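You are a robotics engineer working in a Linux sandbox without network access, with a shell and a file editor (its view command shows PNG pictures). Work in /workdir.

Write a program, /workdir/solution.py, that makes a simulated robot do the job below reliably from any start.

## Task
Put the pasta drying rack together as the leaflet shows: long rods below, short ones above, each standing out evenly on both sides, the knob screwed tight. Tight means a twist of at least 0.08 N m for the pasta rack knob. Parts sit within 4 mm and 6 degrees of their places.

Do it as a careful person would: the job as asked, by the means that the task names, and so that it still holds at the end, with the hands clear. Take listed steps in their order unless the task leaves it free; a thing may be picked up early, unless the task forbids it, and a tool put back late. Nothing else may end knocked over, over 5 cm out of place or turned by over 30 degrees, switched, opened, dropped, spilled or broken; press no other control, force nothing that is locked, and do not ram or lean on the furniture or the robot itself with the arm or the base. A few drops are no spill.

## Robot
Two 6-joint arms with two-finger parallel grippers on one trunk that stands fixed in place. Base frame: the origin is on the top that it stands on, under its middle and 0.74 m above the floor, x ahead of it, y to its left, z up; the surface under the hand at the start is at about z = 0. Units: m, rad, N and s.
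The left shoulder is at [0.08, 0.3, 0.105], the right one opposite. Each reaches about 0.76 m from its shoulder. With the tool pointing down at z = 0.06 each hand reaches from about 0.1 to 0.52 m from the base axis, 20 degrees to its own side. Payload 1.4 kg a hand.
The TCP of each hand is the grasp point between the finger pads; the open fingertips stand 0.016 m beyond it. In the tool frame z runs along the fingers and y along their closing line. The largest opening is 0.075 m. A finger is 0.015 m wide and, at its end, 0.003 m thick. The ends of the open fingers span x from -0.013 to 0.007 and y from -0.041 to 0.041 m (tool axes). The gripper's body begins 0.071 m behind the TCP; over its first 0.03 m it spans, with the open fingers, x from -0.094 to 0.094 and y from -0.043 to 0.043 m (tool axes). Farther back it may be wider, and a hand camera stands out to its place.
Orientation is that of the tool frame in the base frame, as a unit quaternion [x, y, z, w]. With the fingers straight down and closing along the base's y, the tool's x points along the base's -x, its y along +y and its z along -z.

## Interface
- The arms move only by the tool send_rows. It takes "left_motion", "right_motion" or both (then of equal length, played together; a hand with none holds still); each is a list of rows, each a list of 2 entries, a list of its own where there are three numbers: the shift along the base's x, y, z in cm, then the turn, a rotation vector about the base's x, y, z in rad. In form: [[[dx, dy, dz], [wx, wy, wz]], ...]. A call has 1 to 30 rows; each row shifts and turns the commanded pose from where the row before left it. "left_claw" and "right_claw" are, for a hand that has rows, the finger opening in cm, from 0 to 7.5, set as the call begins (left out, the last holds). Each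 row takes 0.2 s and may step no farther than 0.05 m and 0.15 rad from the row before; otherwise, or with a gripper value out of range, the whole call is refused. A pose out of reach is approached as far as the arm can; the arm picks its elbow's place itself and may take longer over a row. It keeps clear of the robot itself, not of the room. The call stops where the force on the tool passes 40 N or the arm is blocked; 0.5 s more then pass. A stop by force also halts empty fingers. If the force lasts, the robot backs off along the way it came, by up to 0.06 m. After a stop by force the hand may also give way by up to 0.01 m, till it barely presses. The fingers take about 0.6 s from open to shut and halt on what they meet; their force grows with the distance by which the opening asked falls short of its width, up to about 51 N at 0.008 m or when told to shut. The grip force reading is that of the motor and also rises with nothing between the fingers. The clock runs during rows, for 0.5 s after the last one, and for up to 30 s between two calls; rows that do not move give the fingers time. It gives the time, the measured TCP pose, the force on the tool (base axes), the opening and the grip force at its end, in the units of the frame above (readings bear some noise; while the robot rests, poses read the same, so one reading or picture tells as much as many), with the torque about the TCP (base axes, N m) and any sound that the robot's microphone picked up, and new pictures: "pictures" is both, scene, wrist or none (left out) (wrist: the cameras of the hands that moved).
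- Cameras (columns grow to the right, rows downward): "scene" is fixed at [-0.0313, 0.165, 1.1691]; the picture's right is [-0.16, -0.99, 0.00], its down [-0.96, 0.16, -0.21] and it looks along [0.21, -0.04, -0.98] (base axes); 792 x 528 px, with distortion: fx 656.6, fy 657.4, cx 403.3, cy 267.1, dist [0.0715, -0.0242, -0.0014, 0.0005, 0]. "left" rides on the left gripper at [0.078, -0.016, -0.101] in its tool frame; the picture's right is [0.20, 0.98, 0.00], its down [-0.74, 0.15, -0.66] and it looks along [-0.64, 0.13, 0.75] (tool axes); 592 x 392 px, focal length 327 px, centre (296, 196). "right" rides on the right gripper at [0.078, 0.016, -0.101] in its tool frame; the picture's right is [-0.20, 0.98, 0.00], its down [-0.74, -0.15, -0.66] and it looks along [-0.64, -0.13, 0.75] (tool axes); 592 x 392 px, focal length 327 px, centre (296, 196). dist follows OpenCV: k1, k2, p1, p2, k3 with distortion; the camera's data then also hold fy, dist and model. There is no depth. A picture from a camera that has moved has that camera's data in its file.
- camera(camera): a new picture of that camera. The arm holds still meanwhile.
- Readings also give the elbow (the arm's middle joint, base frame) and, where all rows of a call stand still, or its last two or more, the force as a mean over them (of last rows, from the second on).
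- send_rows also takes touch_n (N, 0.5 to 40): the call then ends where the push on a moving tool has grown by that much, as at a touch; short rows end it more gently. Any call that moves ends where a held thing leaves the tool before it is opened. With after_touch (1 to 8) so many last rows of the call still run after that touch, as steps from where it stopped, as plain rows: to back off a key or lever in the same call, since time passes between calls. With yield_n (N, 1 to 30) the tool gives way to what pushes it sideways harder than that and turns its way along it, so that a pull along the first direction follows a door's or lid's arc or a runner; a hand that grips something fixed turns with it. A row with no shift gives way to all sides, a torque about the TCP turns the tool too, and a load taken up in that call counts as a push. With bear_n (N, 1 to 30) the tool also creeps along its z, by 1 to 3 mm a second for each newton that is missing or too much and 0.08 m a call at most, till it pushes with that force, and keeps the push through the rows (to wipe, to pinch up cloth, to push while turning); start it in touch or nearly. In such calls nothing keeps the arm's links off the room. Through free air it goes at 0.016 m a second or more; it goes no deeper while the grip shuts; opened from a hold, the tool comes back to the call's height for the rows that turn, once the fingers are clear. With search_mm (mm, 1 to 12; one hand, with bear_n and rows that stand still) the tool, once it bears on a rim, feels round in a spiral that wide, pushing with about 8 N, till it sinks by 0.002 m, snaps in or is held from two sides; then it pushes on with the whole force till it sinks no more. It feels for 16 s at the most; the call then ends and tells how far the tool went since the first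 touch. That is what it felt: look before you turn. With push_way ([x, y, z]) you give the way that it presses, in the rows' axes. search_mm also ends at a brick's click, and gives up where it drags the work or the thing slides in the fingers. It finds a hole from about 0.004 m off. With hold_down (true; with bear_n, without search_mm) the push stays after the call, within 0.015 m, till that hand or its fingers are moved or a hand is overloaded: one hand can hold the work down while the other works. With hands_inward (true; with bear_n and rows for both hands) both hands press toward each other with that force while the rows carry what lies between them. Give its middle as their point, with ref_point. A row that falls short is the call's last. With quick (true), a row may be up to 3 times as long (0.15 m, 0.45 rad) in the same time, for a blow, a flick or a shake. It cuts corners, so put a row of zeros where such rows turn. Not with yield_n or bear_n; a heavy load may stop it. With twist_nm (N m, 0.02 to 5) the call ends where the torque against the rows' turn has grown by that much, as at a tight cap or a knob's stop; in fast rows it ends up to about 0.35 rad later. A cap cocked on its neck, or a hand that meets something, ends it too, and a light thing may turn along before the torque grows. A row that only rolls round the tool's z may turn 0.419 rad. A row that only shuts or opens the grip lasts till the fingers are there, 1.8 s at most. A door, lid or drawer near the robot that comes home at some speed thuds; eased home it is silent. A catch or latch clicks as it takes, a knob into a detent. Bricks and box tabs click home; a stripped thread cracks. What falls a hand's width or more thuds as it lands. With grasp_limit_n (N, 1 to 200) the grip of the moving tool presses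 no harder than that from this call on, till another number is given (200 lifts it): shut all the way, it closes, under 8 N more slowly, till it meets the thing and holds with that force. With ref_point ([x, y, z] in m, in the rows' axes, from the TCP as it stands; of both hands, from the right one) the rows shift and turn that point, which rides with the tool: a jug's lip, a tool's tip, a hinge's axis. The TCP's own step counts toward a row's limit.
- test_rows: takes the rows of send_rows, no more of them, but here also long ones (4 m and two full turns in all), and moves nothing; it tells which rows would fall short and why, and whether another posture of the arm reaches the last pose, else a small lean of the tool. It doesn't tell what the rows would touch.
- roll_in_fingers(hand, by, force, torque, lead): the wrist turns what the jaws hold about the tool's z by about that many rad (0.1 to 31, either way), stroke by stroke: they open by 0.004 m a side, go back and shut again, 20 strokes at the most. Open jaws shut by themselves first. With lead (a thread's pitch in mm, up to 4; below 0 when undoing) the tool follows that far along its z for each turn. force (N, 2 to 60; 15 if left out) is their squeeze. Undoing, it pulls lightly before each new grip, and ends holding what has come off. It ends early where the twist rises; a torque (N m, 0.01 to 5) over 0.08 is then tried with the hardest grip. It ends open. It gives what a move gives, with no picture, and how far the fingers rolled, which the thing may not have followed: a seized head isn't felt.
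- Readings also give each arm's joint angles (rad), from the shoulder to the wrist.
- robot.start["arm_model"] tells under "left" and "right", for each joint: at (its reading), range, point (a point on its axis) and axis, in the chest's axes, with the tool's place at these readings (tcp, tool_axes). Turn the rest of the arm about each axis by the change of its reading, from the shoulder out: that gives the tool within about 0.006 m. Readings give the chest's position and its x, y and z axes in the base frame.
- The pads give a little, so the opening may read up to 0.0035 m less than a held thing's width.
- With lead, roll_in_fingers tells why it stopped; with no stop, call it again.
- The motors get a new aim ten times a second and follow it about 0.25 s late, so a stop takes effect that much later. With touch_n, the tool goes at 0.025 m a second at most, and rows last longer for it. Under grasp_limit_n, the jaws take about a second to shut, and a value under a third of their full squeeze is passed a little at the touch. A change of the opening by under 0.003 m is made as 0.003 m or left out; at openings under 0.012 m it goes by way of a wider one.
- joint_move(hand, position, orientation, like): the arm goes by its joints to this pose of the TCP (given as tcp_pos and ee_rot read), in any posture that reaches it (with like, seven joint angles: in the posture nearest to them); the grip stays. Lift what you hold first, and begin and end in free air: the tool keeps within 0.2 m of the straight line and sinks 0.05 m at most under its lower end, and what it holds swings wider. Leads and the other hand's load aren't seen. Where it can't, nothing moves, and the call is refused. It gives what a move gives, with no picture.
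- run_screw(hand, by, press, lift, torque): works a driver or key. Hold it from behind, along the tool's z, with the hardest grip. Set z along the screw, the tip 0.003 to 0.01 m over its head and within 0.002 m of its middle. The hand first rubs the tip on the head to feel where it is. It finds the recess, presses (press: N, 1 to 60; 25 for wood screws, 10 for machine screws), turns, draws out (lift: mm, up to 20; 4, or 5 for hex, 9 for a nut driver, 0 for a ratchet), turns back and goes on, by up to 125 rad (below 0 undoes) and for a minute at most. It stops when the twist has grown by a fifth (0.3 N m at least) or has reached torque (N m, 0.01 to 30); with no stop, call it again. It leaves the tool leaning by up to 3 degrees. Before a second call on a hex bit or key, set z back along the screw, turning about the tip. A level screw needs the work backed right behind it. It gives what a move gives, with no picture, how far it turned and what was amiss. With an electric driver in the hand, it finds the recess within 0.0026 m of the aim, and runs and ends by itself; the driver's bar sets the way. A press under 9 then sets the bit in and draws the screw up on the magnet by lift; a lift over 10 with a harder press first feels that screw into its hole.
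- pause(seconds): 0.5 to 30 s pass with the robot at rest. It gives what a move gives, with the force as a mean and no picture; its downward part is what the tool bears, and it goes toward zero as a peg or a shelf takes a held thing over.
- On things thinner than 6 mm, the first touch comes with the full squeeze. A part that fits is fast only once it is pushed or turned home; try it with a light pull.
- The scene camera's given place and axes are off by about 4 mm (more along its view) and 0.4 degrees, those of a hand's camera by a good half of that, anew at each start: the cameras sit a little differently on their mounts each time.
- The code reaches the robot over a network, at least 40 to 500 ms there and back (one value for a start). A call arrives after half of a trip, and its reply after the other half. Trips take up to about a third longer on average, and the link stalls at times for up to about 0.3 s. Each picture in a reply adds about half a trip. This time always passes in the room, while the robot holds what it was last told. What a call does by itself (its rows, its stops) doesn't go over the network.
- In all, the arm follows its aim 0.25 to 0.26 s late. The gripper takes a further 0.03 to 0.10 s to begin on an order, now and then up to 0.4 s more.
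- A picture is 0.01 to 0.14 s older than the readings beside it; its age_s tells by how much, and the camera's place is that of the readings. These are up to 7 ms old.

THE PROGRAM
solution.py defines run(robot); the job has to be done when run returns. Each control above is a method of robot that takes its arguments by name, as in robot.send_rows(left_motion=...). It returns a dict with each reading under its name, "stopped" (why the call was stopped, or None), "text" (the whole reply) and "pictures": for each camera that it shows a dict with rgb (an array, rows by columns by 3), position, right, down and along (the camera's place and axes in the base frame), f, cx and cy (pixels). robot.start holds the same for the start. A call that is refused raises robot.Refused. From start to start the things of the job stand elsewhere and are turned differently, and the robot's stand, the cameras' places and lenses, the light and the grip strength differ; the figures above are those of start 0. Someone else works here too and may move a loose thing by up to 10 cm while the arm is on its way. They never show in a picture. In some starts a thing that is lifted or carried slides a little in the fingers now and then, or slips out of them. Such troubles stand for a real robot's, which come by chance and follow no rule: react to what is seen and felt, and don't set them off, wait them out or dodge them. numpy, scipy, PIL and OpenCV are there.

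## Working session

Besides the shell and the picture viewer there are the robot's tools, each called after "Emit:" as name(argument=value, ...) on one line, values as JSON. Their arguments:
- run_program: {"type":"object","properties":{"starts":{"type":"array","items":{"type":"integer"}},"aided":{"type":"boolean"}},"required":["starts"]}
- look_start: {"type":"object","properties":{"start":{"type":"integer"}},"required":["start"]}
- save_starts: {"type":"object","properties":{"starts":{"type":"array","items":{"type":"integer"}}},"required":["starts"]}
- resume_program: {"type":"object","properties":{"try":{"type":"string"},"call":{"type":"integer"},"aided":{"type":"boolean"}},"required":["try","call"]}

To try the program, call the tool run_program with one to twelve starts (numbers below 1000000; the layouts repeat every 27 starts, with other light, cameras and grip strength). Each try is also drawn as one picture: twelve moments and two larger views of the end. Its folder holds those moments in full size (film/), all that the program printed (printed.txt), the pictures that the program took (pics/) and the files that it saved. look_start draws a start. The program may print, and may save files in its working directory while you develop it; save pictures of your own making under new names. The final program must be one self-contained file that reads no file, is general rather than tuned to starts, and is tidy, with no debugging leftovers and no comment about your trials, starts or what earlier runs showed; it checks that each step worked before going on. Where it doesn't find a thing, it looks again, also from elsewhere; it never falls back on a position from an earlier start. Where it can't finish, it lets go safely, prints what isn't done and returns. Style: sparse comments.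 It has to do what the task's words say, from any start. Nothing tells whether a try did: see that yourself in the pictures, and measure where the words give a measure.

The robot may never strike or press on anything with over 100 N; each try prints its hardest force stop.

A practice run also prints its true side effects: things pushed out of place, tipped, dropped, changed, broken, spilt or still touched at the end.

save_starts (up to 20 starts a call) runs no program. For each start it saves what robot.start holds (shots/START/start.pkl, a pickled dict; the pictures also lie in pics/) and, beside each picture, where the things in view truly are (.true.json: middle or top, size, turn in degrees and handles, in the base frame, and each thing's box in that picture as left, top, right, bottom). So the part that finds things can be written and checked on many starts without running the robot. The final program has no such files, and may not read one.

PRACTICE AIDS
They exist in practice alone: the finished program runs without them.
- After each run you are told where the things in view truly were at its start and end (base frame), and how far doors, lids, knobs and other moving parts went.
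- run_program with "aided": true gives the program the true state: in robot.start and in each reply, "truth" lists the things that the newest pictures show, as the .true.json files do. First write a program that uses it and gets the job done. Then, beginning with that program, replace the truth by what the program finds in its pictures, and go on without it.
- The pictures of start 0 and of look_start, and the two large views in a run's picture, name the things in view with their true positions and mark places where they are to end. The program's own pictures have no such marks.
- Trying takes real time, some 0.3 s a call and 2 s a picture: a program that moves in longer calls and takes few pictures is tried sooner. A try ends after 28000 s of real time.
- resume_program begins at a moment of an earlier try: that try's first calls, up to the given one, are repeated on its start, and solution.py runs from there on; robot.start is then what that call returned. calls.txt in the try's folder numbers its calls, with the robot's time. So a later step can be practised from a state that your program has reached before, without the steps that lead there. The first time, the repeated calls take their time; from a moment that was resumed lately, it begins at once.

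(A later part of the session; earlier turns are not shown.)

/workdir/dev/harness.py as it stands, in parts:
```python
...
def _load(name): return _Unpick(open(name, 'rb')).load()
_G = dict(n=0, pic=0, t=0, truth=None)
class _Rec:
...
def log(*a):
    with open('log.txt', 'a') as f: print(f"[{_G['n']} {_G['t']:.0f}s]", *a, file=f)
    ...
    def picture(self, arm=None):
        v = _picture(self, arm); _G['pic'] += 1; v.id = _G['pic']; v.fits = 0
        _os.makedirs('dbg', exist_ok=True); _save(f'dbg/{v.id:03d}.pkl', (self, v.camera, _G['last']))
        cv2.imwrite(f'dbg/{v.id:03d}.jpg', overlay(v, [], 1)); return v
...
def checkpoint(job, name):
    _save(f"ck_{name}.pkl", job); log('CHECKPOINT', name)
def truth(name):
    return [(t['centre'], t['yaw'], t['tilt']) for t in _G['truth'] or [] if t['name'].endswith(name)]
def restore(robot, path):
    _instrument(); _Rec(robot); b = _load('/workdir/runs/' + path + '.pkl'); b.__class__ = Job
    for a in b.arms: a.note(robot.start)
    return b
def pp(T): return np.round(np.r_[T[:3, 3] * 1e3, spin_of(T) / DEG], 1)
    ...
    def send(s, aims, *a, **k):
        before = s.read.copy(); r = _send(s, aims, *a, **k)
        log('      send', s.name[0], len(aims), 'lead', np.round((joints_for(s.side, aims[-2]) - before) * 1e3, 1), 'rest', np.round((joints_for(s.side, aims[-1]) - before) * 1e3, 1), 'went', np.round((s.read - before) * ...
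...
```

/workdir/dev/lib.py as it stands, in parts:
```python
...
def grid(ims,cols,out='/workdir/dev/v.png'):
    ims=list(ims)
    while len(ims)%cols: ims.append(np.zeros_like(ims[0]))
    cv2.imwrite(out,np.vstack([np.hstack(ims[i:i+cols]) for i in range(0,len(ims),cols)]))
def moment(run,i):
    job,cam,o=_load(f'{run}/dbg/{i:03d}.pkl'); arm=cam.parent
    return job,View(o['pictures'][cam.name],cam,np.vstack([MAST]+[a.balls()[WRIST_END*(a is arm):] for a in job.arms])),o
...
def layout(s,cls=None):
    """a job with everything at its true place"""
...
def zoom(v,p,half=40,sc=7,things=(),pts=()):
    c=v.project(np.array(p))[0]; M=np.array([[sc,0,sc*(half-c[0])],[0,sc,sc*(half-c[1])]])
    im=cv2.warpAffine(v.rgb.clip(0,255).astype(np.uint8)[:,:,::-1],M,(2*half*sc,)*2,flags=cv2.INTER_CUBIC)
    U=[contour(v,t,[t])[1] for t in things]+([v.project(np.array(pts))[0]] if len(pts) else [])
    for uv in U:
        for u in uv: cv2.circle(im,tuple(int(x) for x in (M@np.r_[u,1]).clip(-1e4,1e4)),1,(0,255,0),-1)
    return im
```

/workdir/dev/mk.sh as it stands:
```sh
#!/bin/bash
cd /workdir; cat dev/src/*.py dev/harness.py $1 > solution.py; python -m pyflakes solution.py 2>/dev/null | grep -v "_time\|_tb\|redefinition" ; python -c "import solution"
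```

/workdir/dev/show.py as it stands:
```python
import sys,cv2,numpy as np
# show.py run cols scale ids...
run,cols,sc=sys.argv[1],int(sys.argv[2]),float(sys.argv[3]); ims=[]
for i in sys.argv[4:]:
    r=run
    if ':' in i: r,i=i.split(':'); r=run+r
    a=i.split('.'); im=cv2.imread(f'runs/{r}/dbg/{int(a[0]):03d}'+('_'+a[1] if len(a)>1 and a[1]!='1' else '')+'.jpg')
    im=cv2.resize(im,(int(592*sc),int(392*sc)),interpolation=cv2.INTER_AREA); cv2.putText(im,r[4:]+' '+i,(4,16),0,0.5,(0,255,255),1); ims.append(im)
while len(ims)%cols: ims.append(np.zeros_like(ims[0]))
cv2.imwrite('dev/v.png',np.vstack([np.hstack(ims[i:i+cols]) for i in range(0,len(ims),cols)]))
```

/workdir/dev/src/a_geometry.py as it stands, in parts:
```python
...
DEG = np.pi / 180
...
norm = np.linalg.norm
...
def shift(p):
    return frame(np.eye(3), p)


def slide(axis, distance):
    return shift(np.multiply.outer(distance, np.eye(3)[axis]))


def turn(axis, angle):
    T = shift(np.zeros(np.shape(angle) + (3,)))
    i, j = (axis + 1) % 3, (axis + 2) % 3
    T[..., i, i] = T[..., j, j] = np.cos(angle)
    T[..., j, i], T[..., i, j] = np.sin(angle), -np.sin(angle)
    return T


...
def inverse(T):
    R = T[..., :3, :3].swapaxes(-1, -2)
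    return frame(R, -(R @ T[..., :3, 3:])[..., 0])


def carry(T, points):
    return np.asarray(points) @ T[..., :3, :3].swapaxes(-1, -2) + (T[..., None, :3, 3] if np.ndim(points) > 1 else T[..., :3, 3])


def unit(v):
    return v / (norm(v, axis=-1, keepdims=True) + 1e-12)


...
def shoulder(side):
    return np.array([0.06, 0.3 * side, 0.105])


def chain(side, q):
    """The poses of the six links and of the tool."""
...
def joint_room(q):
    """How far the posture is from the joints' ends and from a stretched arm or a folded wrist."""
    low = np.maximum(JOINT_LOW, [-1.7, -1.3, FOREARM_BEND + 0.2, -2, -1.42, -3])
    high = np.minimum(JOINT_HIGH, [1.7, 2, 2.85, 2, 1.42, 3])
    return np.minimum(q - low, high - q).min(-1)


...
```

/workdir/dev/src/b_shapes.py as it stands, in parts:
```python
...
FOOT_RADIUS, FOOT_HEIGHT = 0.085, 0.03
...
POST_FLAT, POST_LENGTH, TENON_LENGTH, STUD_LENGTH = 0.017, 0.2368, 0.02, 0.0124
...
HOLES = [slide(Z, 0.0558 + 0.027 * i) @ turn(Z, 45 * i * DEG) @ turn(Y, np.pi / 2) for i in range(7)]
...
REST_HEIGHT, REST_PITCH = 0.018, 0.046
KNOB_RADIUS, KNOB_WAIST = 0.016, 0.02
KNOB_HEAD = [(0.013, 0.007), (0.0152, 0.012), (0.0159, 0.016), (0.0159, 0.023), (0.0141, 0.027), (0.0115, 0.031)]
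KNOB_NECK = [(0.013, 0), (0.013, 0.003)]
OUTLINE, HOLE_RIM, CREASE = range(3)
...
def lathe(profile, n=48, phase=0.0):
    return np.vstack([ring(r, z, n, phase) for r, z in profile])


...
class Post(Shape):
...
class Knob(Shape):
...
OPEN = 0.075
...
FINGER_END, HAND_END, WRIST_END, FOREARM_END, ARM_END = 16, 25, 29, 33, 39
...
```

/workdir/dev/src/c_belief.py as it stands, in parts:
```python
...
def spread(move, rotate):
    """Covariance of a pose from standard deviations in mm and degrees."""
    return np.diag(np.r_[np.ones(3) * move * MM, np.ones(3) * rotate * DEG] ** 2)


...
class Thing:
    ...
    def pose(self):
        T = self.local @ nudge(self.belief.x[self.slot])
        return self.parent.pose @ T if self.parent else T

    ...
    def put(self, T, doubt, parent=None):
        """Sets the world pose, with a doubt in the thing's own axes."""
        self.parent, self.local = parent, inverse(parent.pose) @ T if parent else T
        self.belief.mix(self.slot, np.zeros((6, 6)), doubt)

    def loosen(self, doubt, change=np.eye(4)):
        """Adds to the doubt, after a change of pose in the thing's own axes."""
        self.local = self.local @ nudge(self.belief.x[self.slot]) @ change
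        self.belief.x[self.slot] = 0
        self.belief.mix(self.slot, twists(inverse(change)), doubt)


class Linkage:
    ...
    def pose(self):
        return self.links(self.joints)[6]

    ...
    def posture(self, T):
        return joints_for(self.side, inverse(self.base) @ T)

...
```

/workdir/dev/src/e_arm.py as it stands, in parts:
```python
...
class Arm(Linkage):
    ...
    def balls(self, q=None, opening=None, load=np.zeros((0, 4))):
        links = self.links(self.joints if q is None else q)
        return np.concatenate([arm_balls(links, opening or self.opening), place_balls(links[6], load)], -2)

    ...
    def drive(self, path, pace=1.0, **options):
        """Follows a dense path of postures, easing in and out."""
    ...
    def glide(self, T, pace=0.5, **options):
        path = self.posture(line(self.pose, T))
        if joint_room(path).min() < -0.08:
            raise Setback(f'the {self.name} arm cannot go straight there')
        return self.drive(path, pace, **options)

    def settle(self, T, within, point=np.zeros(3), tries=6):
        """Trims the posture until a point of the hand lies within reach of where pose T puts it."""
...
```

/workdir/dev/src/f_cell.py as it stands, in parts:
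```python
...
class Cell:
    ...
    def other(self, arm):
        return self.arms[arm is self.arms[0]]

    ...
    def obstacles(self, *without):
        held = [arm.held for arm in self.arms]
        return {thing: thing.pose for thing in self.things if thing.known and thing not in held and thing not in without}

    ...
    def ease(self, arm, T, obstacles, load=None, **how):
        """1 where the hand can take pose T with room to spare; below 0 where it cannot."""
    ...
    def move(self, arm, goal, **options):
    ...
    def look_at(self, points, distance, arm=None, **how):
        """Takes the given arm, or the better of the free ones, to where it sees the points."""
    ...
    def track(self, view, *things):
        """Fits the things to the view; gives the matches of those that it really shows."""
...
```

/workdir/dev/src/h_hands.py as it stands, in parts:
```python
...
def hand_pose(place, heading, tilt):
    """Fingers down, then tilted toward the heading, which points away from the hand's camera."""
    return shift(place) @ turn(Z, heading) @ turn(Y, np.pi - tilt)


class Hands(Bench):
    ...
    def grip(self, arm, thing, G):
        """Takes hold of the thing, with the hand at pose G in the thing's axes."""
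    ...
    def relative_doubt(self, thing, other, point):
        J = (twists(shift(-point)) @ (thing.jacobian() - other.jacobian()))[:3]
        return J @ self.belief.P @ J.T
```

```bash
cd /workdir && cut -c1-260 runs/016_start18/log.txt | sed 's/  */ /g'; python dev/show.py 016_start18 3 1 1 2 3 5 9 12
```

```text
[4 301s] fit 1.1 right surprise 9 post n165 0.98/0.74 d0.4 | foot n58 1.00/0.00 d0.4 | long rod n128 0.97/0.00 d1.4
[4 301s] rel [ 6. 2.6 -1.6 -0.6 1.3 -0.3] [0.2086 0.2611 1.9801] [0.4173 0.0597 0.9068]
[11 313s] fit 2.1 right surprise 13 post n214 1.00/0.79 d1.0 | foot n72 0.85/0.00 d1.2 | long rod n66 1.00/0.00 d1.0
[11 313s] rel [-1.7 -1.7 0.3 0.3 -0.4 -0.2] [0.1434 0.2118 1.1008] [-0.1296 -0.0132 0.9915]
[18 330s] fit 3.1 right surprise 17 post n161 0.82/0.77 d0.6 | foot n90 1.00/0.00 d0.7 | long rod n127 0.88/0.00 d2.3
[18 330s] rel [ 0.2 0.4 0.5 -0.3 -0. 0. ] [0.1124 0.1775 0.3443] [0.9763 0.1276 0.1751]
[23 338s] CHECKPOINT front
[25 341s] 0.002 [ 0.9 1. -1.5 -0.3 0.1 -0.1] [ 0.9 0.3 -0.5] [([0.331, 0.034, 0.144], 97.0, 0)] [([0.312, 0.198, 0.084], -83.0, 2)]
[27 344s] 0.01 [-0.1 0.2 -0.5 -0.2 -0.1 -0.1] [ 0.4 -0.5 -1.1] [([0.331, 0.033, 0.144], 96.0, 0)] [([0.312, 0.189, 0.085], -83.0, 2)]
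[29 347s] 0.02 [-0.2 -0.8 -1.6 -0. -0. 0. ] [ 0.7 0. -0.2] [([0.331, 0.033, 0.144], 96.0, 0)] [([0.313, 0.181, 0.085], -83.0, 2)]
[31 350s] 0.035 [ 0.5 -0. -1.5 -0.2 0. -0.1] [ 0. 0.6 -0.3] [([0.331, 0.033, 0.144], 96.0, 0)] [([0.315, 0.166, 0.084], -83.0, 2)]
[33 354s] 0.06 [ 0.9 0.1 -2.1 -0.2 0.1 -0.1] [ 0.1 0. -0.2] [([0.331, 0.033, 0.144], 96.0, 0)] [([0.318, 0.141, 0.084], -83.0, 2)]
[35 357s] 0.09 [ 0.4 0.3 -1.4 -0. -0. -0. ] [ 1.1 0.4 -0.5] [([0.331, 0.033, 0.144], 97.0, 0)] [([0.322, 0.111, 0.085], -83.0, 2)]
[37 361s] 0.13 [ 7. -0. -15.3 -0.2 2.7 -0.2] [ 1.1 5.7 -1.4] [([0.331, 0.033, 0.144], 97.0, 0)] [([0.325, 0.087, 0.085], -83.0, 1)]
[39 366s] 0.167 [ 11.6 0.5 -33.9 0.2 6.5 -0.6] [ 1.6 9.4 -3.9] [([0.333, 0.033, 0.144], 97.0, 1)] [([0.328, 0.07, 0.085], -83.0, 1)]
[39 366s] CHECKPOINT in
[42 370s] [([0.331, 0.033, 0.144], 97.0, 0)] [([0.327, 0.07, 0.084], -83.0, 2)]
```

View /workdir/dev/v.png

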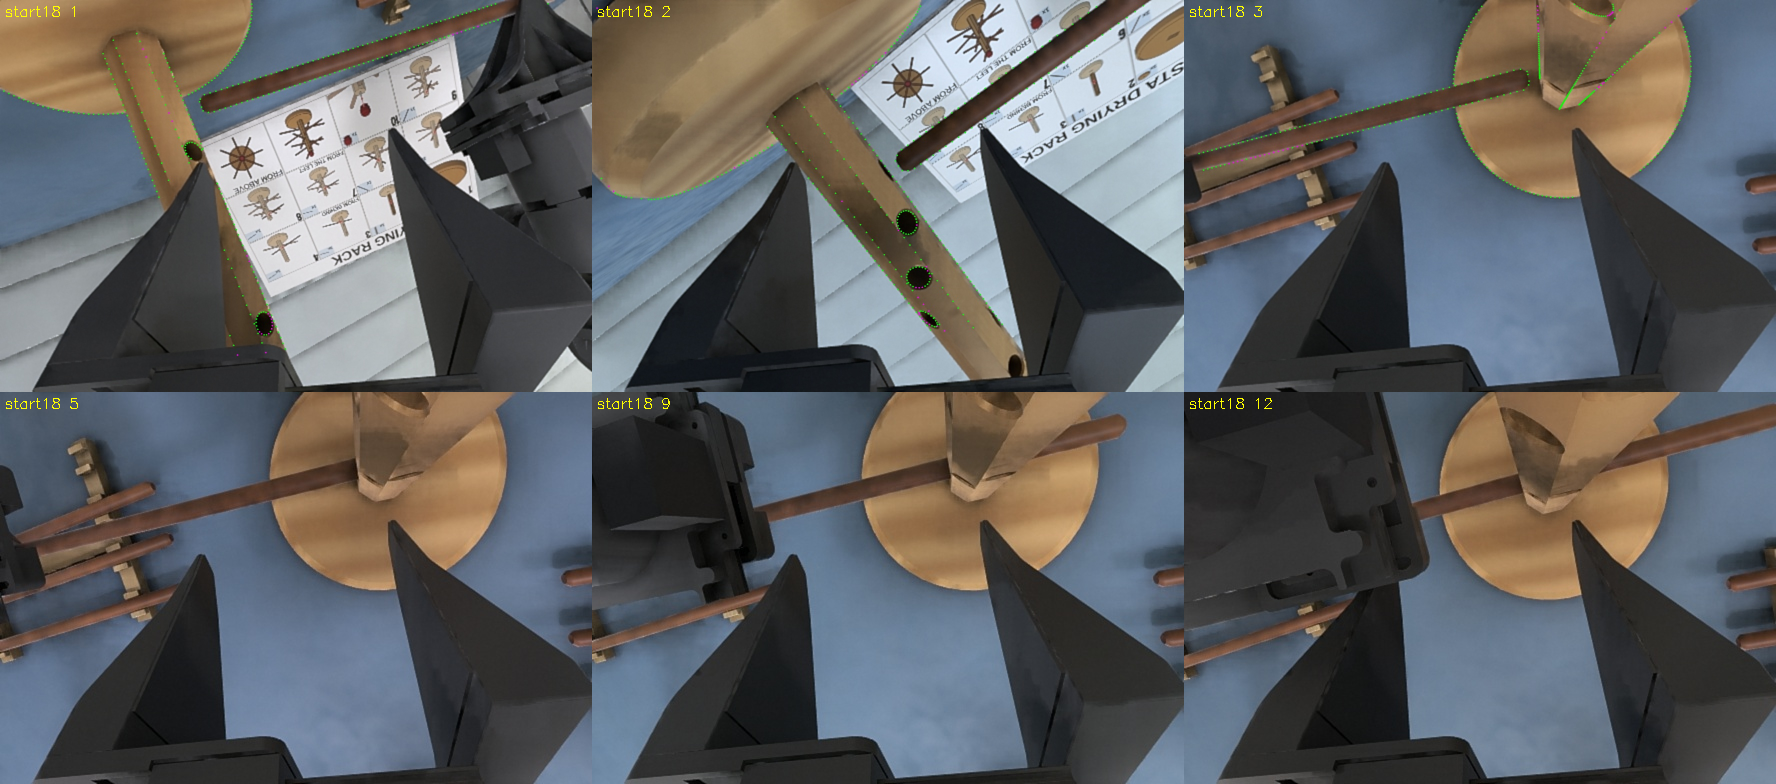

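```bash
cd /workdir && cat >> dev/lib.py <<'E'
def assemble(b,n=7):
    z=spread(1,0.3); b.post.put(b.foot.pose@slide(Z,FOOT_HEIGHT),z,b.foot)
    for rod,H in list(zip(b.rods,HOLES))[:n]: rod.put(b.post.pose@H,z,b.post)
E
cat > dev/t18.py <<'E'
exec(open('dev/lib.py').read())
for s in range(27):
    b=layout(s); assemble(b); out=[]
    hs=np.arange(-180,180,5)*DEG
    for a in b.arms[::-1]:
        ob=b.obstacles(); st=b.other(a).balls()[ARM_END-3:]; p=carry(b.post.pose,[0,0,POST_LENGTH+0.03])
        out.append(f'{a.name} r={norm((p-shoulder(a.side))[:2]):.2f} orbit '+' '.join(f'{5*np.sum(b.ease(a,hand_pose(p,hs,t*DEG),ob,opening=0.045,touch=[b.post],strangers=st)>0):3d}' for t in (25,35,45,55,65,80)))
        p=carry(b.knob.pose,[0,0,KNOB_WAIST])
        out.append(f'pick r={norm((p-shoulder(a.side))[:2]):.2f} '+' '.join(f'{5*np.sum(b.ease(a,hand_pose(p,hs,t*DEG),ob,opening=0.055,touch=[b.knob],strangers=st)>0):3d}' for t in (-45,0,25,35,45,50)))
    print(f'{s:2d}',*out)
E
python dev/t18.py
```

```text
 0 right r=0.30 orbit   0  65  95 105  95  55 pick r=0.41   0 240 220 210 165   0 left r=0.43 orbit   0   0  80 105 100  95 pick r=0.85   0   0   0   0   0   0
 1 right r=0.47 orbit   0   0  35  90  95  70 pick r=0.23   0 255 215 195 175   0 left r=0.22 orbit   0  40  75  85  90  85 pick r=0.68   0   0   0   0   0   0
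 2 right r=0.41 orbit   0  20  85 110 105  95 pick r=0.20   0 255 160 145  85   0 left r=0.31 orbit   0  65  95 110 115  85 pick r=0.76   0   0   0   0   0   0
 3 right r=0.61 orbit   0   0   0   0   0  75 pick r=0.67   0   0   0   0   0   0 left r=0.26 orbit   0  65  90 100  85  40 pick r=0.57   0   0   0   0   0   0
 4 right r=0.39 orbit   0  35  90 115 125 105 pick r=0.22   0 255 185 165  70   0 left r=0.29 orbit   0  65  95 105  90  50 pick r=0.72   0   0   0   0   0   0
 5 right r=0.28 orbit   0  60  90 105 110  90 pick r=0.35   0 245 220 210 160   0 left r=0.43 orbit   0   0  80 105 100  65 pick r=0.84   0   0   0   0   0   0
 6 right r=0.37 orbit   0  50  95 110 100  80 pick r=0.35   0 245 220 210 175   0 left r=0.29 orbit   0  60  90 100 110  85 pick r=0.85   0   0   0   0   0   0
 7 right r=0.33 orbit   0  65  95 115 115  70 pick r=0.27   0 245 215 205 110   0 left r=0.33 orbit   0  65  95 110  95  40 pick r=0.77   0   0   0   0   0   0
 8 right r=0.34 orbit   0  60 100 110 100  60 pick r=0.13   0  80  50  15   5   0 left r=0.42 orbit   0   0  85 110 105 105 pick r=0.58   0   0   0   0   5   0
 9 right r=0.40 orbit   0  20  90 110 120 100 pick r=0.17   0 175 140 120  85   0 left r=0.30 orbit   0  60  95 110 100  50 pick r=0.50   0   0  70  95 105   0
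10 right r=0.43 orbit   0   0  80 105 100 100 pick r=0.57   0   0   0 100 125   0 left r=0.36 orbit   0  55  95 115 110  80 pick r=0.80   0   0   0   0   0   0
11 right r=0.44 orbit   0   0  70 100 100  65 pick r=0.54   0   0 115 140 145   0 left r=0.29 orbit   0  65  95 105  95  85 pick r=0.57   0   0   0   0   0   0
12 right r=0.64 orbit   0   0   0   0   0  20 pick r=0.22   0 255 190 170 145   0 left r=0.34 orbit   0  60  95 110 115 100 pick r=0.55   0   0  90 130 140   0
13 right r=0.35 orbit   0  60  95 110 100  60 pick r=0.43   0 240 175 135  80   0 left r=0.38 orbit   0  50  90 110 100  95 pick r=0.59   0   0   0   0   0   0
14 right r=0.50 orbit   0   0   0  70  85  60 pick r=0.18   0 230 145 130  80   0 left r=0.20 orbit   0  35  65  75  75  70 pick r=0.60   0   0   0   0   0   0
15 right r=0.42 orbit   0   0  85 110 100 100 pick r=0.39   0 245 220 210 195   0 left r=0.47 orbit   0   0  35  95  95  70 pick r=0.91   0   0   0   0   0   0
16 right r=0.40 orbit   0  20  90 110 100  65 pick r=0.46   0 240 220 200 160   0 left r=0.34 orbit   0  65  95 115  95  90 pick r=0.76   0   0   0   0   0   0
17 right r=0.33 orbit   0  60  95 110 105  55 pick r=0.52   0  20 145 155 160   0 left r=0.42 orbit   0   0  80 110 120 100 pick r=0.86   0   0   0   0   0   0
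18 right r=0.43 orbit   0   0  80 105 100 105 pick r=0.32   0 245 220 205 155   0 left r=0.38 orbit   0  45  95 115 100  70 pick r=0.74   0   0   0   0   0   0
19 right r=0.47 orbit   0   0  50  95 120  90 pick r=0.27   0 250 220 200 180   0 left r=0.41 orbit   0   5  85 110 105  85 pick r=0.75   0   0   0   0   0   0
20 right r=0.44 orbit   0   0  75 105 100  70 pick r=0.29   0 245 215 205 175   0 left r=0.36 orbit   0  60  95 110 105 105 pick r=0.75   0   0   0   0   0   0
21 right r=0.41 orbit   0   0  85 110 105  80 pick r=0.36   0 245 220 210 190   0 left r=0.36 orbit   0  60 100 110 120  95 pick r=0.83   0   0   0   0   0   0
22 right r=0.33 orbit   0  60  95 110 100  55 pick r=0.61   0   0   0  20  35   0 left r=0.65 orbit   0   0   0   0   0  50 pick r=0.96   0   0   0   0   0   0
23 right r=0.20 orbit   0  40  70  80  60  35 pick r=0.30   0 245 215 205 170   0 left r=0.61 orbit   0   0   0   0   0  70 pick r=0.88   0   0   0   0   0   0
24 right r=0.59 orbit   0   0   0   0  45  75 pick r=0.55   0   0  90 115 110   0 left r=0.26 orbit   0  55  85 100  90  40 pick r=0.49   0   0   0  65  25   0
25 right r=0.40 orbit   0  35  85 115 110  80 pick r=0.25   0 250 215 200 125   0 left r=0.29 orbit   0  65  95 105  95  60 pick r=0.73   0   0   0   0   0   0
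26 right r=0.56 orbit   0   0   0   0  75 105 pick r=0.19   0 130 115  70  40   0 left r=0.35 orbit   0  65 100 115 100  60 pick r=0.41   0  75 115 105  75   0
```

```bash
cd /workdir && cat > dev/x5.py <<'E'
def run(robot):
    b=restore(robot,'013_start18/ck_seen'); L,R=b.arms; post=b.post; foot=b.foot; knob=b.knob
    post.shape=Post(); post.loosen(spread(0,0),slide(Z,-0.0028))
    G=hand_pose([0,0,KNOB_WAIST],-15*DEG,45*DEG)@slide(Z,-0.003)
    b.grip(R,knob,G); log('open',R.opening)
    R.glide(slide(Z,0.08)@R.pose); b.track(b.picture(R),knob); log('in hand',pp(inverse(R.pose)@knob.pose@G))
    Gh=lambda: inverse(knob.pose)@R.pose
    ys=np.arange(0,360,5)*DEG; ok=joint_room(R.posture(post.pose@slide(Z,POST_LENGTH+0.02)@turn(Z,ys)@G)); yaw=ys[ok.argmax()]; log(ok.max())
    goal=lambda h,y=0: post.pose@slide(Z,POST_LENGTH+h)@turn(Z,yaw+y)
    b.move(R,R.posture(goal(0.035)@Gh())); R.glide(goal(0.018)@Gh())
    R.claim=np.vstack(R.balls(R.posture(goal(0.01,np.arange(-45,46,15)*DEG)@Gh())))
    sights=[]
    for k in range(3):
        pts=carry(post.pose,lathe([(0.018,z) for z in (0.17,0.2,0.236,0.25,0.28)],4))
        v=b.look_at(pts,(0.13,0.35),L,subjects=[knob,post],dislike=lambda s,q:3*abs(s[:,2]-0.1)+sum(2*(s@p)**2 for p in sights[-1:]))
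        sights.append(unit(v.pose[:3,3]-pts.mean(0)))
        b.track(v,post,knob); log('rel',pp(inverse(goal(0.018))@knob.pose),np.sqrt(np.linalg.eigvalsh(b.relative_doubt(knob,post,knob.pose[:3,3])))*1e3,sights[-1])
        R.settle(goal(0.018)@Gh(),0.0007,inverse(Gh())[:3,3])
    b.track(b.picture(R),post,knob); log('rel',pp(inverse(goal(0.018))@knob.pose))
    checkpoint(b,'over')
    for h in (0.012,0.008,0.004):
        R.glide(goal(h)@Gh(),0.2); b.picture(L); log(h,pp(inverse(goal(0))@knob.pose),R.force,truth('knob'),truth('post'))
    checkpoint(b,'on')
    def orbit(a,c,h,**k): R.drive(R.posture(goal(h,np.linspace(a,c,30)*DEG)@Gh()),0.8,**k)
    orbit(0,-35,0.004); b.picture(L); log(pp(inverse(goal(0))@knob.pose),R.force,truth('knob'),truth('post'))
    for i in range(8):
        h=(inverse(goal(0))@knob.pose)[2,3]
        R.send([R.aim]*1,0.046); orbit(-35,35,h); R.send([R.aim]*2,0); orbit(35,-35,h-0.002); b.picture(L); log(pp(inverse(goal(0))@knob.pose),R.force,truth('knob'),truth('post'))
    checkpoint(b,'turned')
E
dev/mk.sh dev/x5.py
```

```text
(no output)
```

Emit:
resume_program(try="013_start18", call=115, aided=true)

```text
start 18: the program crashed; ended at 274 s after 8 calls; force stops 0; side effects: none; picture: runs/017_start18/film.png
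truly, at the start (base frame, m): pasta rack foot middle [0.331, 0.035, 0.015], turned 97.0 degrees; pasta rack post middle [0.459, -0.254, 0.017], turned -122.0 degrees; long drying rod middle [0.224, 0.35, 0.018], turned -77.0 degrees; long drying rod middle [0.269, 0.36, 0.018], turned -77.0 degrees; long drying rod middle [0.314, 0.37, 0.018], turned -77.0 degrees; long drying rod middle [0.359, 0.38, 0.018], turned -77.0 degrees; short drying rod middle [0.17, -0.214, 0.018], turned -82.0 degrees; short drying rod middle [0.216, -0.208, 0.018], turned -82.0 degrees; short drying rod middle [0.261, -0.201, 0.018], turned -82.0 degrees; pasta rack knob middle [0.367, -0.374, 0.016], turned 88.0 degrees; long rod rest middle [0.291, 0.365, 0.009], turned -77.0 degrees; pasta rack leaflet middle [0.626, 0.293, 0.133], turned -74.0 degrees; short rod rest middle [0.216, -0.208, 0.009], turned -82.0 degrees
truly, at the end (base frame, m): pasta rack foot middle [0.331, 0.034, 0.015], turned 97.0 degrees; pasta rack post middle [0.331, 0.034, 0.144], turned 97.0 degrees; long drying rod middle [0.224, 0.35, 0.018], turned -77.0 degrees; long drying rod middle [0.269, 0.36, 0.018], turned -77.0 degrees; long drying rod middle [0.314, 0.37, 0.018], turned -77.0 degrees; long drying rod middle [0.359, 0.38, 0.018], turned -77.0 degrees; short drying rod middle [0.17, -0.214, 0.018], turned -82.0 degrees; short drying rod middle [0.216, -0.208, 0.018], turned -82.0 degrees; short drying rod middle [0.261, -0.201, 0.018], turned -82.0 degrees; pasta rack knob middle [0.522, -0.42, 0.017], turned 52.0 degrees; short rod rest middle [0.216, -0.208, 0.009], turned -82.0 degrees; long rod rest middle [0.291, 0.365, 0.009], turned -77.0 degrees; pasta rack leaflet middle [0.626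, 0.293, 0.133], turned -74.0 degrees
Traceback (most recent call last):
  File "solution.py", line 1265, in run
    R.glide(slide(Z,0.08)@R.pose); b.track(b.picture(R),knob); log('in hand',pp(inverse(R.pose)@knob.pose@G))
    ~~~~~~~^^^^^^^^^^^^^^^^^^^^^^
  File "solution.py", line 856, in glide
    return self.drive(path, pace, **options)
           ~~~~~~~~~~^^^^^^^^^^^^^^^^^^^^^^^
  File "solution.py", line 850, in drive
    return self.send(aims + [aims[-1], self.aim_for(path[-1], 0)], **options)
           ~~~~~~~~~^^^^^^^^^^^^^^^^^^^^^^^^^^^^^^^^^^^^^^^^^^^^^^^^^^^^^^^^^
  File "solution.py", line 826, in send
    raise Setback(f"the {self.name} arm stopped: {reply['stopped'] or 'out of reach'}")
<run_path>.Setback: the right arm stopped: stopped in row 11 (right hand): the held thing left the tool; the commanded pose is now the measured one
```

```bash
cd /workdir && cut -c1-260 runs/017_start18/log.txt | sed 's/  */ /g'; python dev/show.py 017_start18 3 1 2 3 4 5 7 10 11 15 19
```

```text
[2 262s] fit 1.1 right surprise 0 knob n47 0.98/0.00 d0.9
[5 266s] fit 2.1 right surprise 5 knob n101 0.83/0.00 d1.8
[7 271s] open 0.0288
[8 274s] !! {'stopped': 'stopped in row 11 (right hand): the held thing left the tool; the commanded pose is now the measured one', 'stopped in row 11 (right hand)': 'the held thing left the tool; the commanded pose is now the measured one'}[ WARN:0@0.013] global loadsave.cpp:275 findDecoder imread_('runs/017_start18/dbg/003.jpg'): can't open/read file: check file path/integrity
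Traceback (most recent call last):
  File "/workdir/dev/show.py", line 8, in <module>
    im=cv2.resize(im,(int(592*sc),int(392*sc)),interpolation=cv2.INTER_AREA); cv2.putText(im,r[4:]+' '+i,(4,16),0,0.5,(0,255,255),1); ims.append(im)
cv2.error: OpenCV(4.12.0) /io/opencv/modules/imgproc/src/resize.cpp:4208: error: (-215:Assertion failed) !ssize.empty() in function 'resize'
```

View /workdir/dev/v.png

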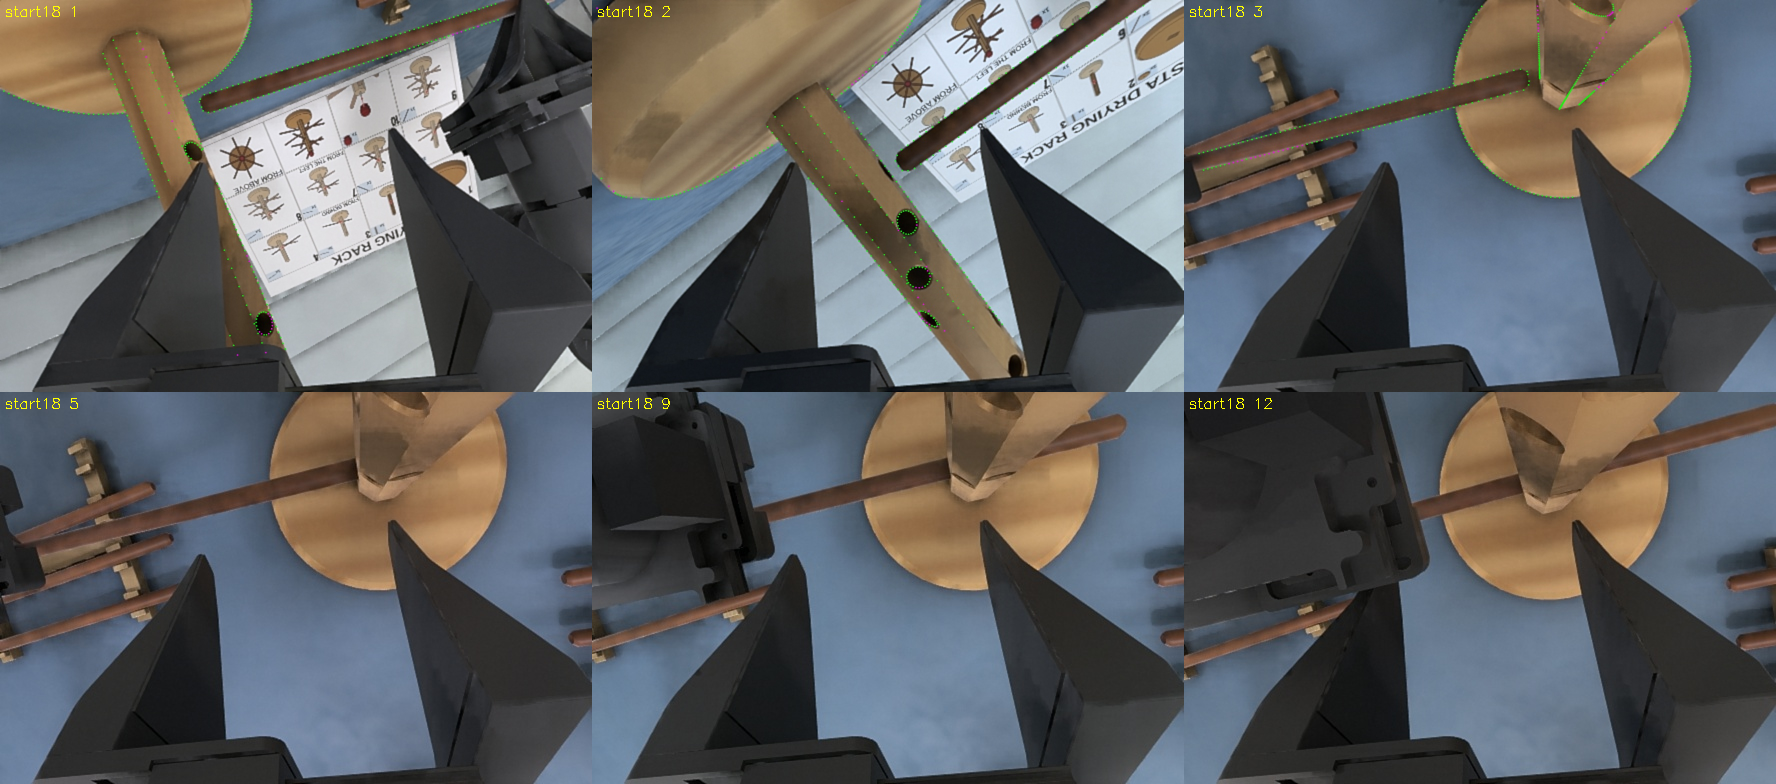

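```bash
cd /workdir && python - <<'E'
p='dev/harness.py'; s=open(p).read()
s=s.replace("b = _load('/workdir/runs/' + path + '.pkl'); b.__class__ = Job","b = _load('/workdir/runs/' + path + '.pkl'); b = b[0] if isinstance(b, tuple) else b; b.__class__ = Job")
open(p,'w').write(s)
E
cat > dev/x6.py <<'E'
def run(robot):
    b=restore(robot,'017_start18/dbg/002'); L,R=b.arms; post=b.post; foot=b.foot; knob=b.knob
    R.aim=chain(-1,R.read)[6]; R.send([R.aim]*3,OPEN)
    knob.put(shift([0.522,-0.42,0]),spread(3,3))
    sights=[]
    for k in range(6):
        pts=carry(knob.pose,lathe([(0.03,z) for z in (0,0.03)],4))
        v=b.look_at(pts,(0.13,0.35),R,subjects=[knob],dislike=lambda s,q:sum(2*np.maximum(s@p,0)**4 for p in sights))
        sights.append(unit(v.pose[:3,3]-pts.mean(0))); log(sights[-1],[t for t in _G['truth'] if 'knob' in t['name']])
    checkpoint(b,'lying')
    # turn and drag the rack
    ys=np.arange(8)*np.pi/4; Gs=turn(Z,ys)@hand_pose([0,0,0.2],0,75*DEG); G=Gs[joint_room(R.posture(post.pose@turn(Z,0.4)@Gs)).argmax()]
    b.move(R,R.posture(post.pose@G@slide(Z,-0.06))); b.track(b.picture(R),post); R.glide(post.pose@G); R.send([R.aim],0)
    R.drive(R.posture(slide(X,np.linspace(0,0.07,30))@post.pose@turn(Z,np.linspace(0,0.8,30))@G),0.5); b.picture(); log(R.force,truth('post'),truth('foot'))
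    R.send([R.aim],OPEN); R.glide(R.pose@slide(Z,-0.06)); b.picture()
E
dev/mk.sh dev/x6.py
```

```text
(no output)
```

Emit:
resume_program(try="017_start18", call=123, aided=true)

```text
start 18: the program ran to its end; ended at 332 s after 22 calls; force stops 0; side effects: none; picture: runs/018_start18/film.png
truly, at the start (base frame, m): pasta rack foot middle [0.331, 0.035, 0.015], turned 97.0 degrees; pasta rack post middle [0.459, -0.254, 0.017], turned -122.0 degrees; long drying rod middle [0.224, 0.35, 0.018], turned -77.0 degrees; long drying rod middle [0.269, 0.36, 0.018], turned -77.0 degrees; long drying rod middle [0.314, 0.37, 0.018], turned -77.0 degrees; long drying rod middle [0.359, 0.38, 0.018], turned -77.0 degrees; short drying rod middle [0.17, -0.214, 0.018], turned -82.0 degrees; short drying rod middle [0.216, -0.208, 0.018], turned -82.0 degrees; short drying rod middle [0.261, -0.201, 0.018], turned -82.0 degrees; pasta rack knob middle [0.367, -0.374, 0.016], turned 88.0 degrees; long rod rest middle [0.291, 0.365, 0.009], turned -77.0 degrees; pasta rack leaflet middle [0.626, 0.293, 0.133], turned -74.0 degrees; short rod rest middle [0.216, -0.208, 0.009], turned -82.0 degrees
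truly, at the end (base frame, m): pasta rack foot middle [0.39, 0.032, 0.015], turned 143.0 degrees; pasta rack post middle [0.39, 0.032, 0.144], turned 143.0 degrees; long drying rod middle [0.224, 0.35, 0.018], turned -77.0 degrees; long drying rod middle [0.269, 0.36, 0.018], turned -77.0 degrees; long drying rod middle [0.314, 0.37, 0.018], turned -77.0 degrees; long drying rod middle [0.359, 0.38, 0.018], turned -77.0 degrees; short drying rod middle [0.17, -0.214, 0.018], turned -82.0 degrees; short drying rod middle [0.216, -0.208, 0.018], turned -82.0 degrees; short drying rod middle [0.261, -0.201, 0.018], turned -82.0 degrees; pasta rack knob middle [0.365, -0.374, 0.016], turned 97.0 degrees; long rod rest middle [0.291, 0.365, 0.009], turned -77.0 degrees; short rod rest middle [0.216, -0.208, 0.009], turned -82.0 degrees; pasta rack leaflet middle [0.626, 0.293, 0.133], turned -74.0 degrees
```

```bash
cd /workdir && cut -c1-260 runs/018_start18/log.txt | sed 's/  */ /g'; cat > dev/t17.py <<'E'
exec(open('dev/lib.py').read())
ims=[]
for i in range(1,7):
    b,v,o=moment(f'runs/018_start18',i); t=[t for t in o['truth'] if 'knob' in t['name']][0]
    ims.append(zoom(v,t['centre'],65,3))
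for i in (1,2):
    b,v,o=moment(f'runs/017_start18',i); b.track(v,b.knob); ims.append(zoom(v,carry(b.knob.pose,[0,0,.016]),65,3,[b.knob]))
grid(ims,4)
E
python dev/t17.py
```

```text
[3 280s] [-0.6198 0.71 0.3344] [{'name': 'pasta rack knob', 'centre': [0.365, -0.374, 0.016], 'size': [0.032, 0.032, 0.031], 'yaw': 97.0, 'tilt': 0, 'foot_top_z': [0.0, 0.031]}]
[5 285s] [-0.0179 0.3421 0.9395] [{'name': 'pasta rack knob', 'centre': [0.365, -0.374, 0.016], 'size': [0.032, 0.032, 0.031], 'yaw': 97.0, 'tilt': 0, 'foot_top_z': [0.0, 0.031]}]
[7 292s] [-0.8594 -0.2458 0.4484] [{'name': 'pasta rack knob', 'centre': [0.365, -0.374, 0.016], 'size': [0.032, 0.032, 0.031], 'yaw': 97.0, 'tilt': 0, 'foot_top_z': [0.0, 0.031]}]
[9 297s] [0.097 0.9478 0.3039] [{'name': 'pasta rack knob', 'centre': [0.365, -0.374, 0.016], 'size': [0.032, 0.032, 0.031], 'yaw': 97.0, 'tilt': 0, 'foot_top_z': [0.0, 0.031]}]
[11 305s] [-0.1668 -0.6641 0.7288] [{'name': 'pasta rack knob', 'centre': [0.365, -0.374, 0.016], 'size': [0.032, 0.032, 0.031], 'yaw': 97.0, 'tilt': 0, 'foot_top_z': [0.0, 0.031]}]
[13 310s] [-0.9876 -0.048 0.1492] [{'name': 'pasta rack knob', 'centre': [0.365, -0.374, 0.016], 'size': [0.032, 0.032, 0.031], 'yaw': 97.0, 'tilt': 0, 'foot_top_z': [0.0, 0.031]}]
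[13 310s] CHECKPOINT lying
[15 316s] fit 7.1 right surprise 2 post n148 1.00/0.57 d0.3
[19 326s] [-2.8 -0.2 0.1] [([0.394, 0.033, 0.145], 143.0, 2)] [([0.39, 0.032, 0.015], 143.0, 0)]
```

View /workdir/dev/v.png

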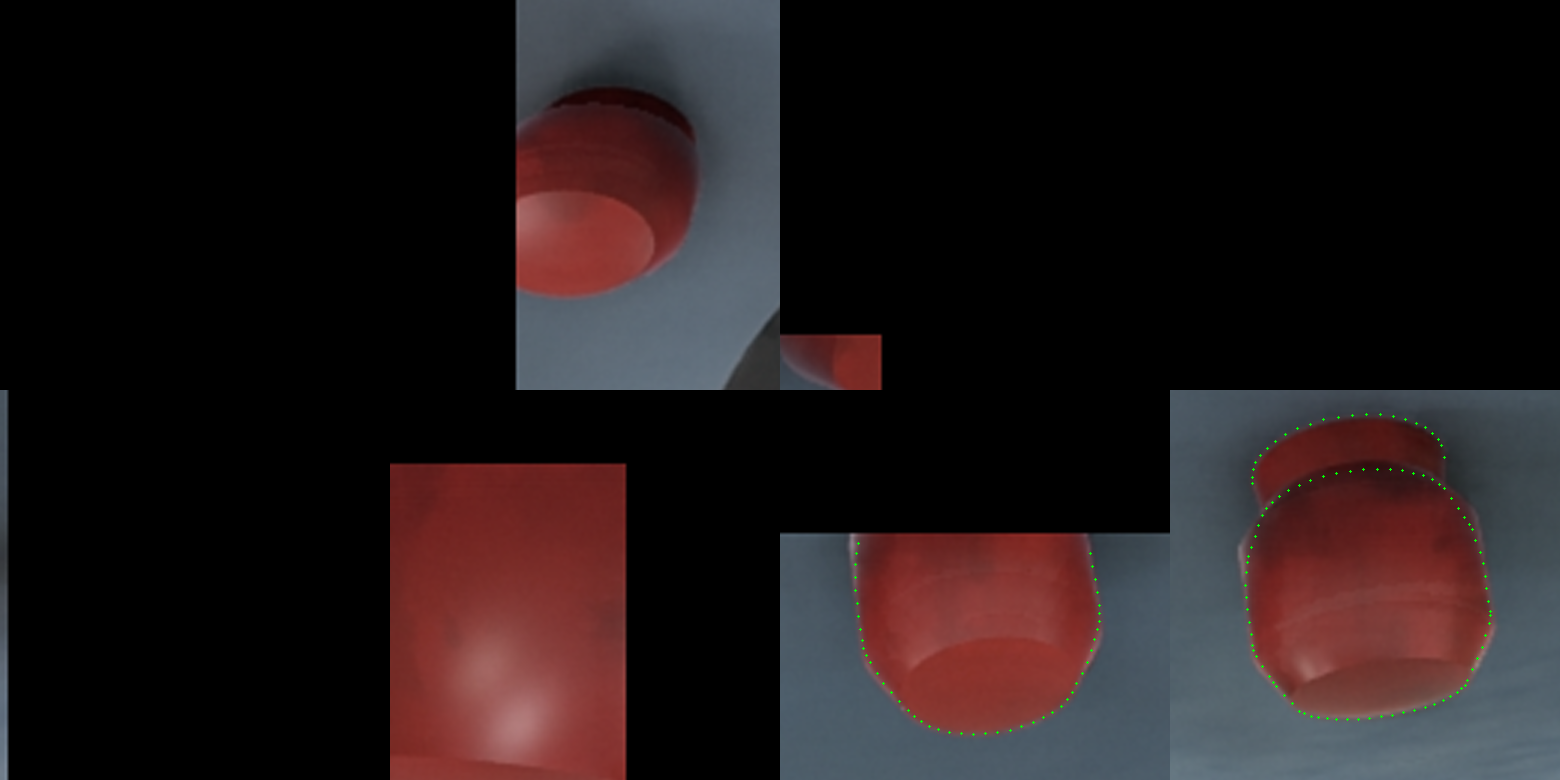

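```bash
cd /workdir && python - <<'E'
p='dev/src/b_shapes.py'; s=open(p).read()
a=s.index("KNOB_HEAD ="); b=s.index("KNOB_NECK =")
s=s[:a]+"KNOB_HEAD = [(0.0125, 0.007), (0.016, 0.012), (0.016, 0.025), (0.0115, 0.031)]\n"+s[b:]
s=s.replace("KNOB_WAIST = 0.016, 0.02","KNOB_WAIST = 0.016, 0.0185")
open(p,'w').write(s)
p='dev/x5.py'; s=open(p).read()
s=s.replace("'013_start18/ck_seen'","'017_start18/dbg/002'").replace("post.shape=Post(); post.loosen(spread(0,0),slide(Z,-0.0028))","R.aim=chain(-1,R.read)[6]; knob.shape=Knob(); knob.loosen(spread([4,4,0],0))")
open(p,'w').write(s)
E
dev/mk.sh dev/x5.py
```

```text
(no output)
```

Emit:
resume_program(try="017_start18", call=123, aided=true)

```text
start 18: the program ran to its end; ended at 469 s after 87 calls; force stops 0; side effects: none; picture: runs/019_start18/film.png
truly, at the start (base frame, m): pasta rack foot middle [0.331, 0.035, 0.015], turned 97.0 degrees; pasta rack post middle [0.459, -0.254, 0.017], turned -122.0 degrees; long drying rod middle [0.224, 0.35, 0.018], turned -77.0 degrees; long drying rod middle [0.269, 0.36, 0.018], turned -77.0 degrees; long drying rod middle [0.314, 0.37, 0.018], turned -77.0 degrees; long drying rod middle [0.359, 0.38, 0.018], turned -77.0 degrees; short drying rod middle [0.17, -0.214, 0.018], turned -82.0 degrees; short drying rod middle [0.216, -0.208, 0.018], turned -82.0 degrees; short drying rod middle [0.261, -0.201, 0.018], turned -82.0 degrees; pasta rack knob middle [0.367, -0.374, 0.016], turned 88.0 degrees; long rod rest middle [0.291, 0.365, 0.009], turned -77.0 degrees; pasta rack leaflet middle [0.626, 0.293, 0.133], turned -74.0 degrees; short rod rest middle [0.216, -0.208, 0.009], turned -82.0 degrees
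truly, at the end (base frame, m): pasta rack foot middle [0.331, 0.034, 0.015], turned 97.0 degrees; pasta rack post middle [0.331, 0.034, 0.144], turned 97.0 degrees; long drying rod middle [0.224, 0.35, 0.018], turned -77.0 degrees; long drying rod middle [0.269, 0.36, 0.018], turned -77.0 degrees; long drying rod middle [0.314, 0.37, 0.018], turned -77.0 degrees; long drying rod middle [0.359, 0.38, 0.018], turned -77.0 degrees; short drying rod middle [0.17, -0.214, 0.018], turned -82.0 degrees; pasta rack knob middle [0.443, 0.08, 0.015], turned 128.0 degrees; long rod rest middle [0.291, 0.365, 0.009], turned -77.0 degrees; short rod rest middle [0.216, -0.208, 0.009], turned -82.0 degrees; pasta rack leaflet middle [0.626, 0.293, 0.133], turned -74.0 degrees
```

```bash
cd /workdir && cut -c1-260 runs/019_start18/log.txt | sed 's/  */ /g'; rm dev/v.png; python dev/show.py 019_start18 3 1 2 3 4 5 7 10 11 15 19
```

```text
[2 277s] fit 1.1 right surprise 1 knob n45 0.96/0.00 d2.5
[7 285s] fit 2.1 right surprise 1 knob n105 0.65/0.00 d0.7
[11 294s] open 0.0288
[13 297s] fit 3.1 right surprise 33 knob n75 0.35/0.00 d4.4
[13 297s] in hand [-0.3 0.1 0.4 -0.1 -0.1 0. ]
[13 297s] 0.3272982077466564
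[17 310s] fit 4.1 left surprise 7 post n314 0.92/0.80 d0.9 | knob n46 0.37/0.00 d2.8
[17 310s] fit 4.2 left surprise 3 post n314 0.92/0.81 d0.9
[17 310s] rel [ 0.8 -2.1 -0.4 -0. -0. -0.1] [1.6441 1.7068 1.7395] [-0.9133 0.3804 0.1458]
[24 325s] fit 5.1 left surprise 34 post n134 0.97/0.80 d4.0 | knob n25 0.92/0.00 d1.2
[24 325s] rel [ 1.1 -1.7 3.4 -0.2 1.6 0. ] [0.1607 0.2563 1.6312] [ 0.1631 0.986 -0.0358]
[32 342s] fit 6.1 left surprise 16 post n277 0.99/0.82 d0.4 | knob n49 0.61/0.00 d4.8
[32 342s] rel [ 5.5 0.9 -0.6 -0.4 -0.7 -0.1] [0.1809 0.1896 0.6642] [-0.839 0.5394 0.0712]
[39 353s] fit 7.1 right surprise 42 post n76 0.70/0.90 d2.2 | knob n72 0.61/0.00 d3.4
[39 353s] rel [ 0.4 -0.5 -0.4 0.8 0.4 -0.2]
[39 353s] CHECKPOINT over
[41 356s] 0.012 [ 1. 1.2 13.7 0.1 -0.5 0.2] [0.7 1. 1.8] [([0.33, 0.036, 0.295], 165.0, 2)] [([0.331, 0.034, 0.144], 97.0, 0)]
[43 359s] 0.008 [ 1.4 0.3 13.2 -0.2 -1.2 0.1] [-0.6 -1.5 -0.4] [([0.331, 0.035, 0.295], 165.0, 3)] [([0.331, 0.033, 0.144], 97.0, 0)]
[45 362s] 0.004 [ 5.5 -1. 13.6 -0.6 -2.3 0.1] [ 0. -0.8 1.5] [([0.333, 0.038, 0.295], 165.0, 4)] [([0.332, 0.035, 0.144], 97.0, 1)]
[45 362s] CHECKPOINT on
[47 366s] [ 3.4 -3.4 13.1 -0.2 -2.1 -35.2] [-0.3 0. 1.7] [([0.333, 0.038, 0.295], 130.0, 3)] [([0.331, 0.034, 0.144], 97.0, 0)]
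[48 368s] !! {'heard': 'thud'}
[52 379s] [ 0.1 -2.6 15.6 -0.3 -0.5 -35. ] [-0.2 -0.1 -0.3] [([0.443, 0.08, 0.015], 128.0, 90)] [([0.331, 0.034, 0.144], 97.0, 0)]
[57 392s] [ -0.5 -2.3 18.9 -0.1 -0.7 -35.4] [-0.7 -0.2 1.7] [([0.443, 0.08, 0.015], 128.0, 90)] [([0.331, 0.034, 0.144], 97.0, 0)]
[62 404s] [ 0.3 -2. 21.8 -0.1 -0.5 -35.1] [ 0.1 0.5 -0.4] [([0.443, 0.08, 0.015], 128.0, 90)] [([0.331, 0.034, 0.144], 97.0, 0)]
[67 417s] [ 0.3 -2. 23.9 -0.1 -0.5 -35. ] [-1.7 -2.9 -2.4] [([0.443, 0.08, 0.015], 128.0, 90)] [([0.331, 0.034, 0.144], 97.0, 0)]
[72 430s] [ -0.1 -3.1 27.2 -0.2 -0.7 -35.3] [0.3 1.4 2.6] [([0.443, 0.08, 0.015], 128.0, 90)] [([0.331, 0.034, 0.144], 97.0, 0)]
[77 443s] [ 1.6 -2.6 27.3 -0.5 -0.2 -35.1] [-1.4 -1.8 -1.4] [([0.443, 0.08, 0.015], 128.0, 90)] [([0.331, 0.034, 0.144], 97.0, 0)]
[82 456s] [ 1. -2.7 30.7 0. -0.8 -35.2] [1. 0.8 0.8] [([0.443, 0.08, 0.015], 128.0, 90)] [([0.331, 0.034, 0.144], 97.0, 0)]
[87 469s] [ 1.6 -2.6 31.8 -0. -0.3 -35. ] [-0.7 -4. -3.5] [([0.443, 0.08, 0.015], 128.0, 90)] [([0.331, 0.034, 0.144], 97.0, 0)]
[87 469s] CHECKPOINT turned
```

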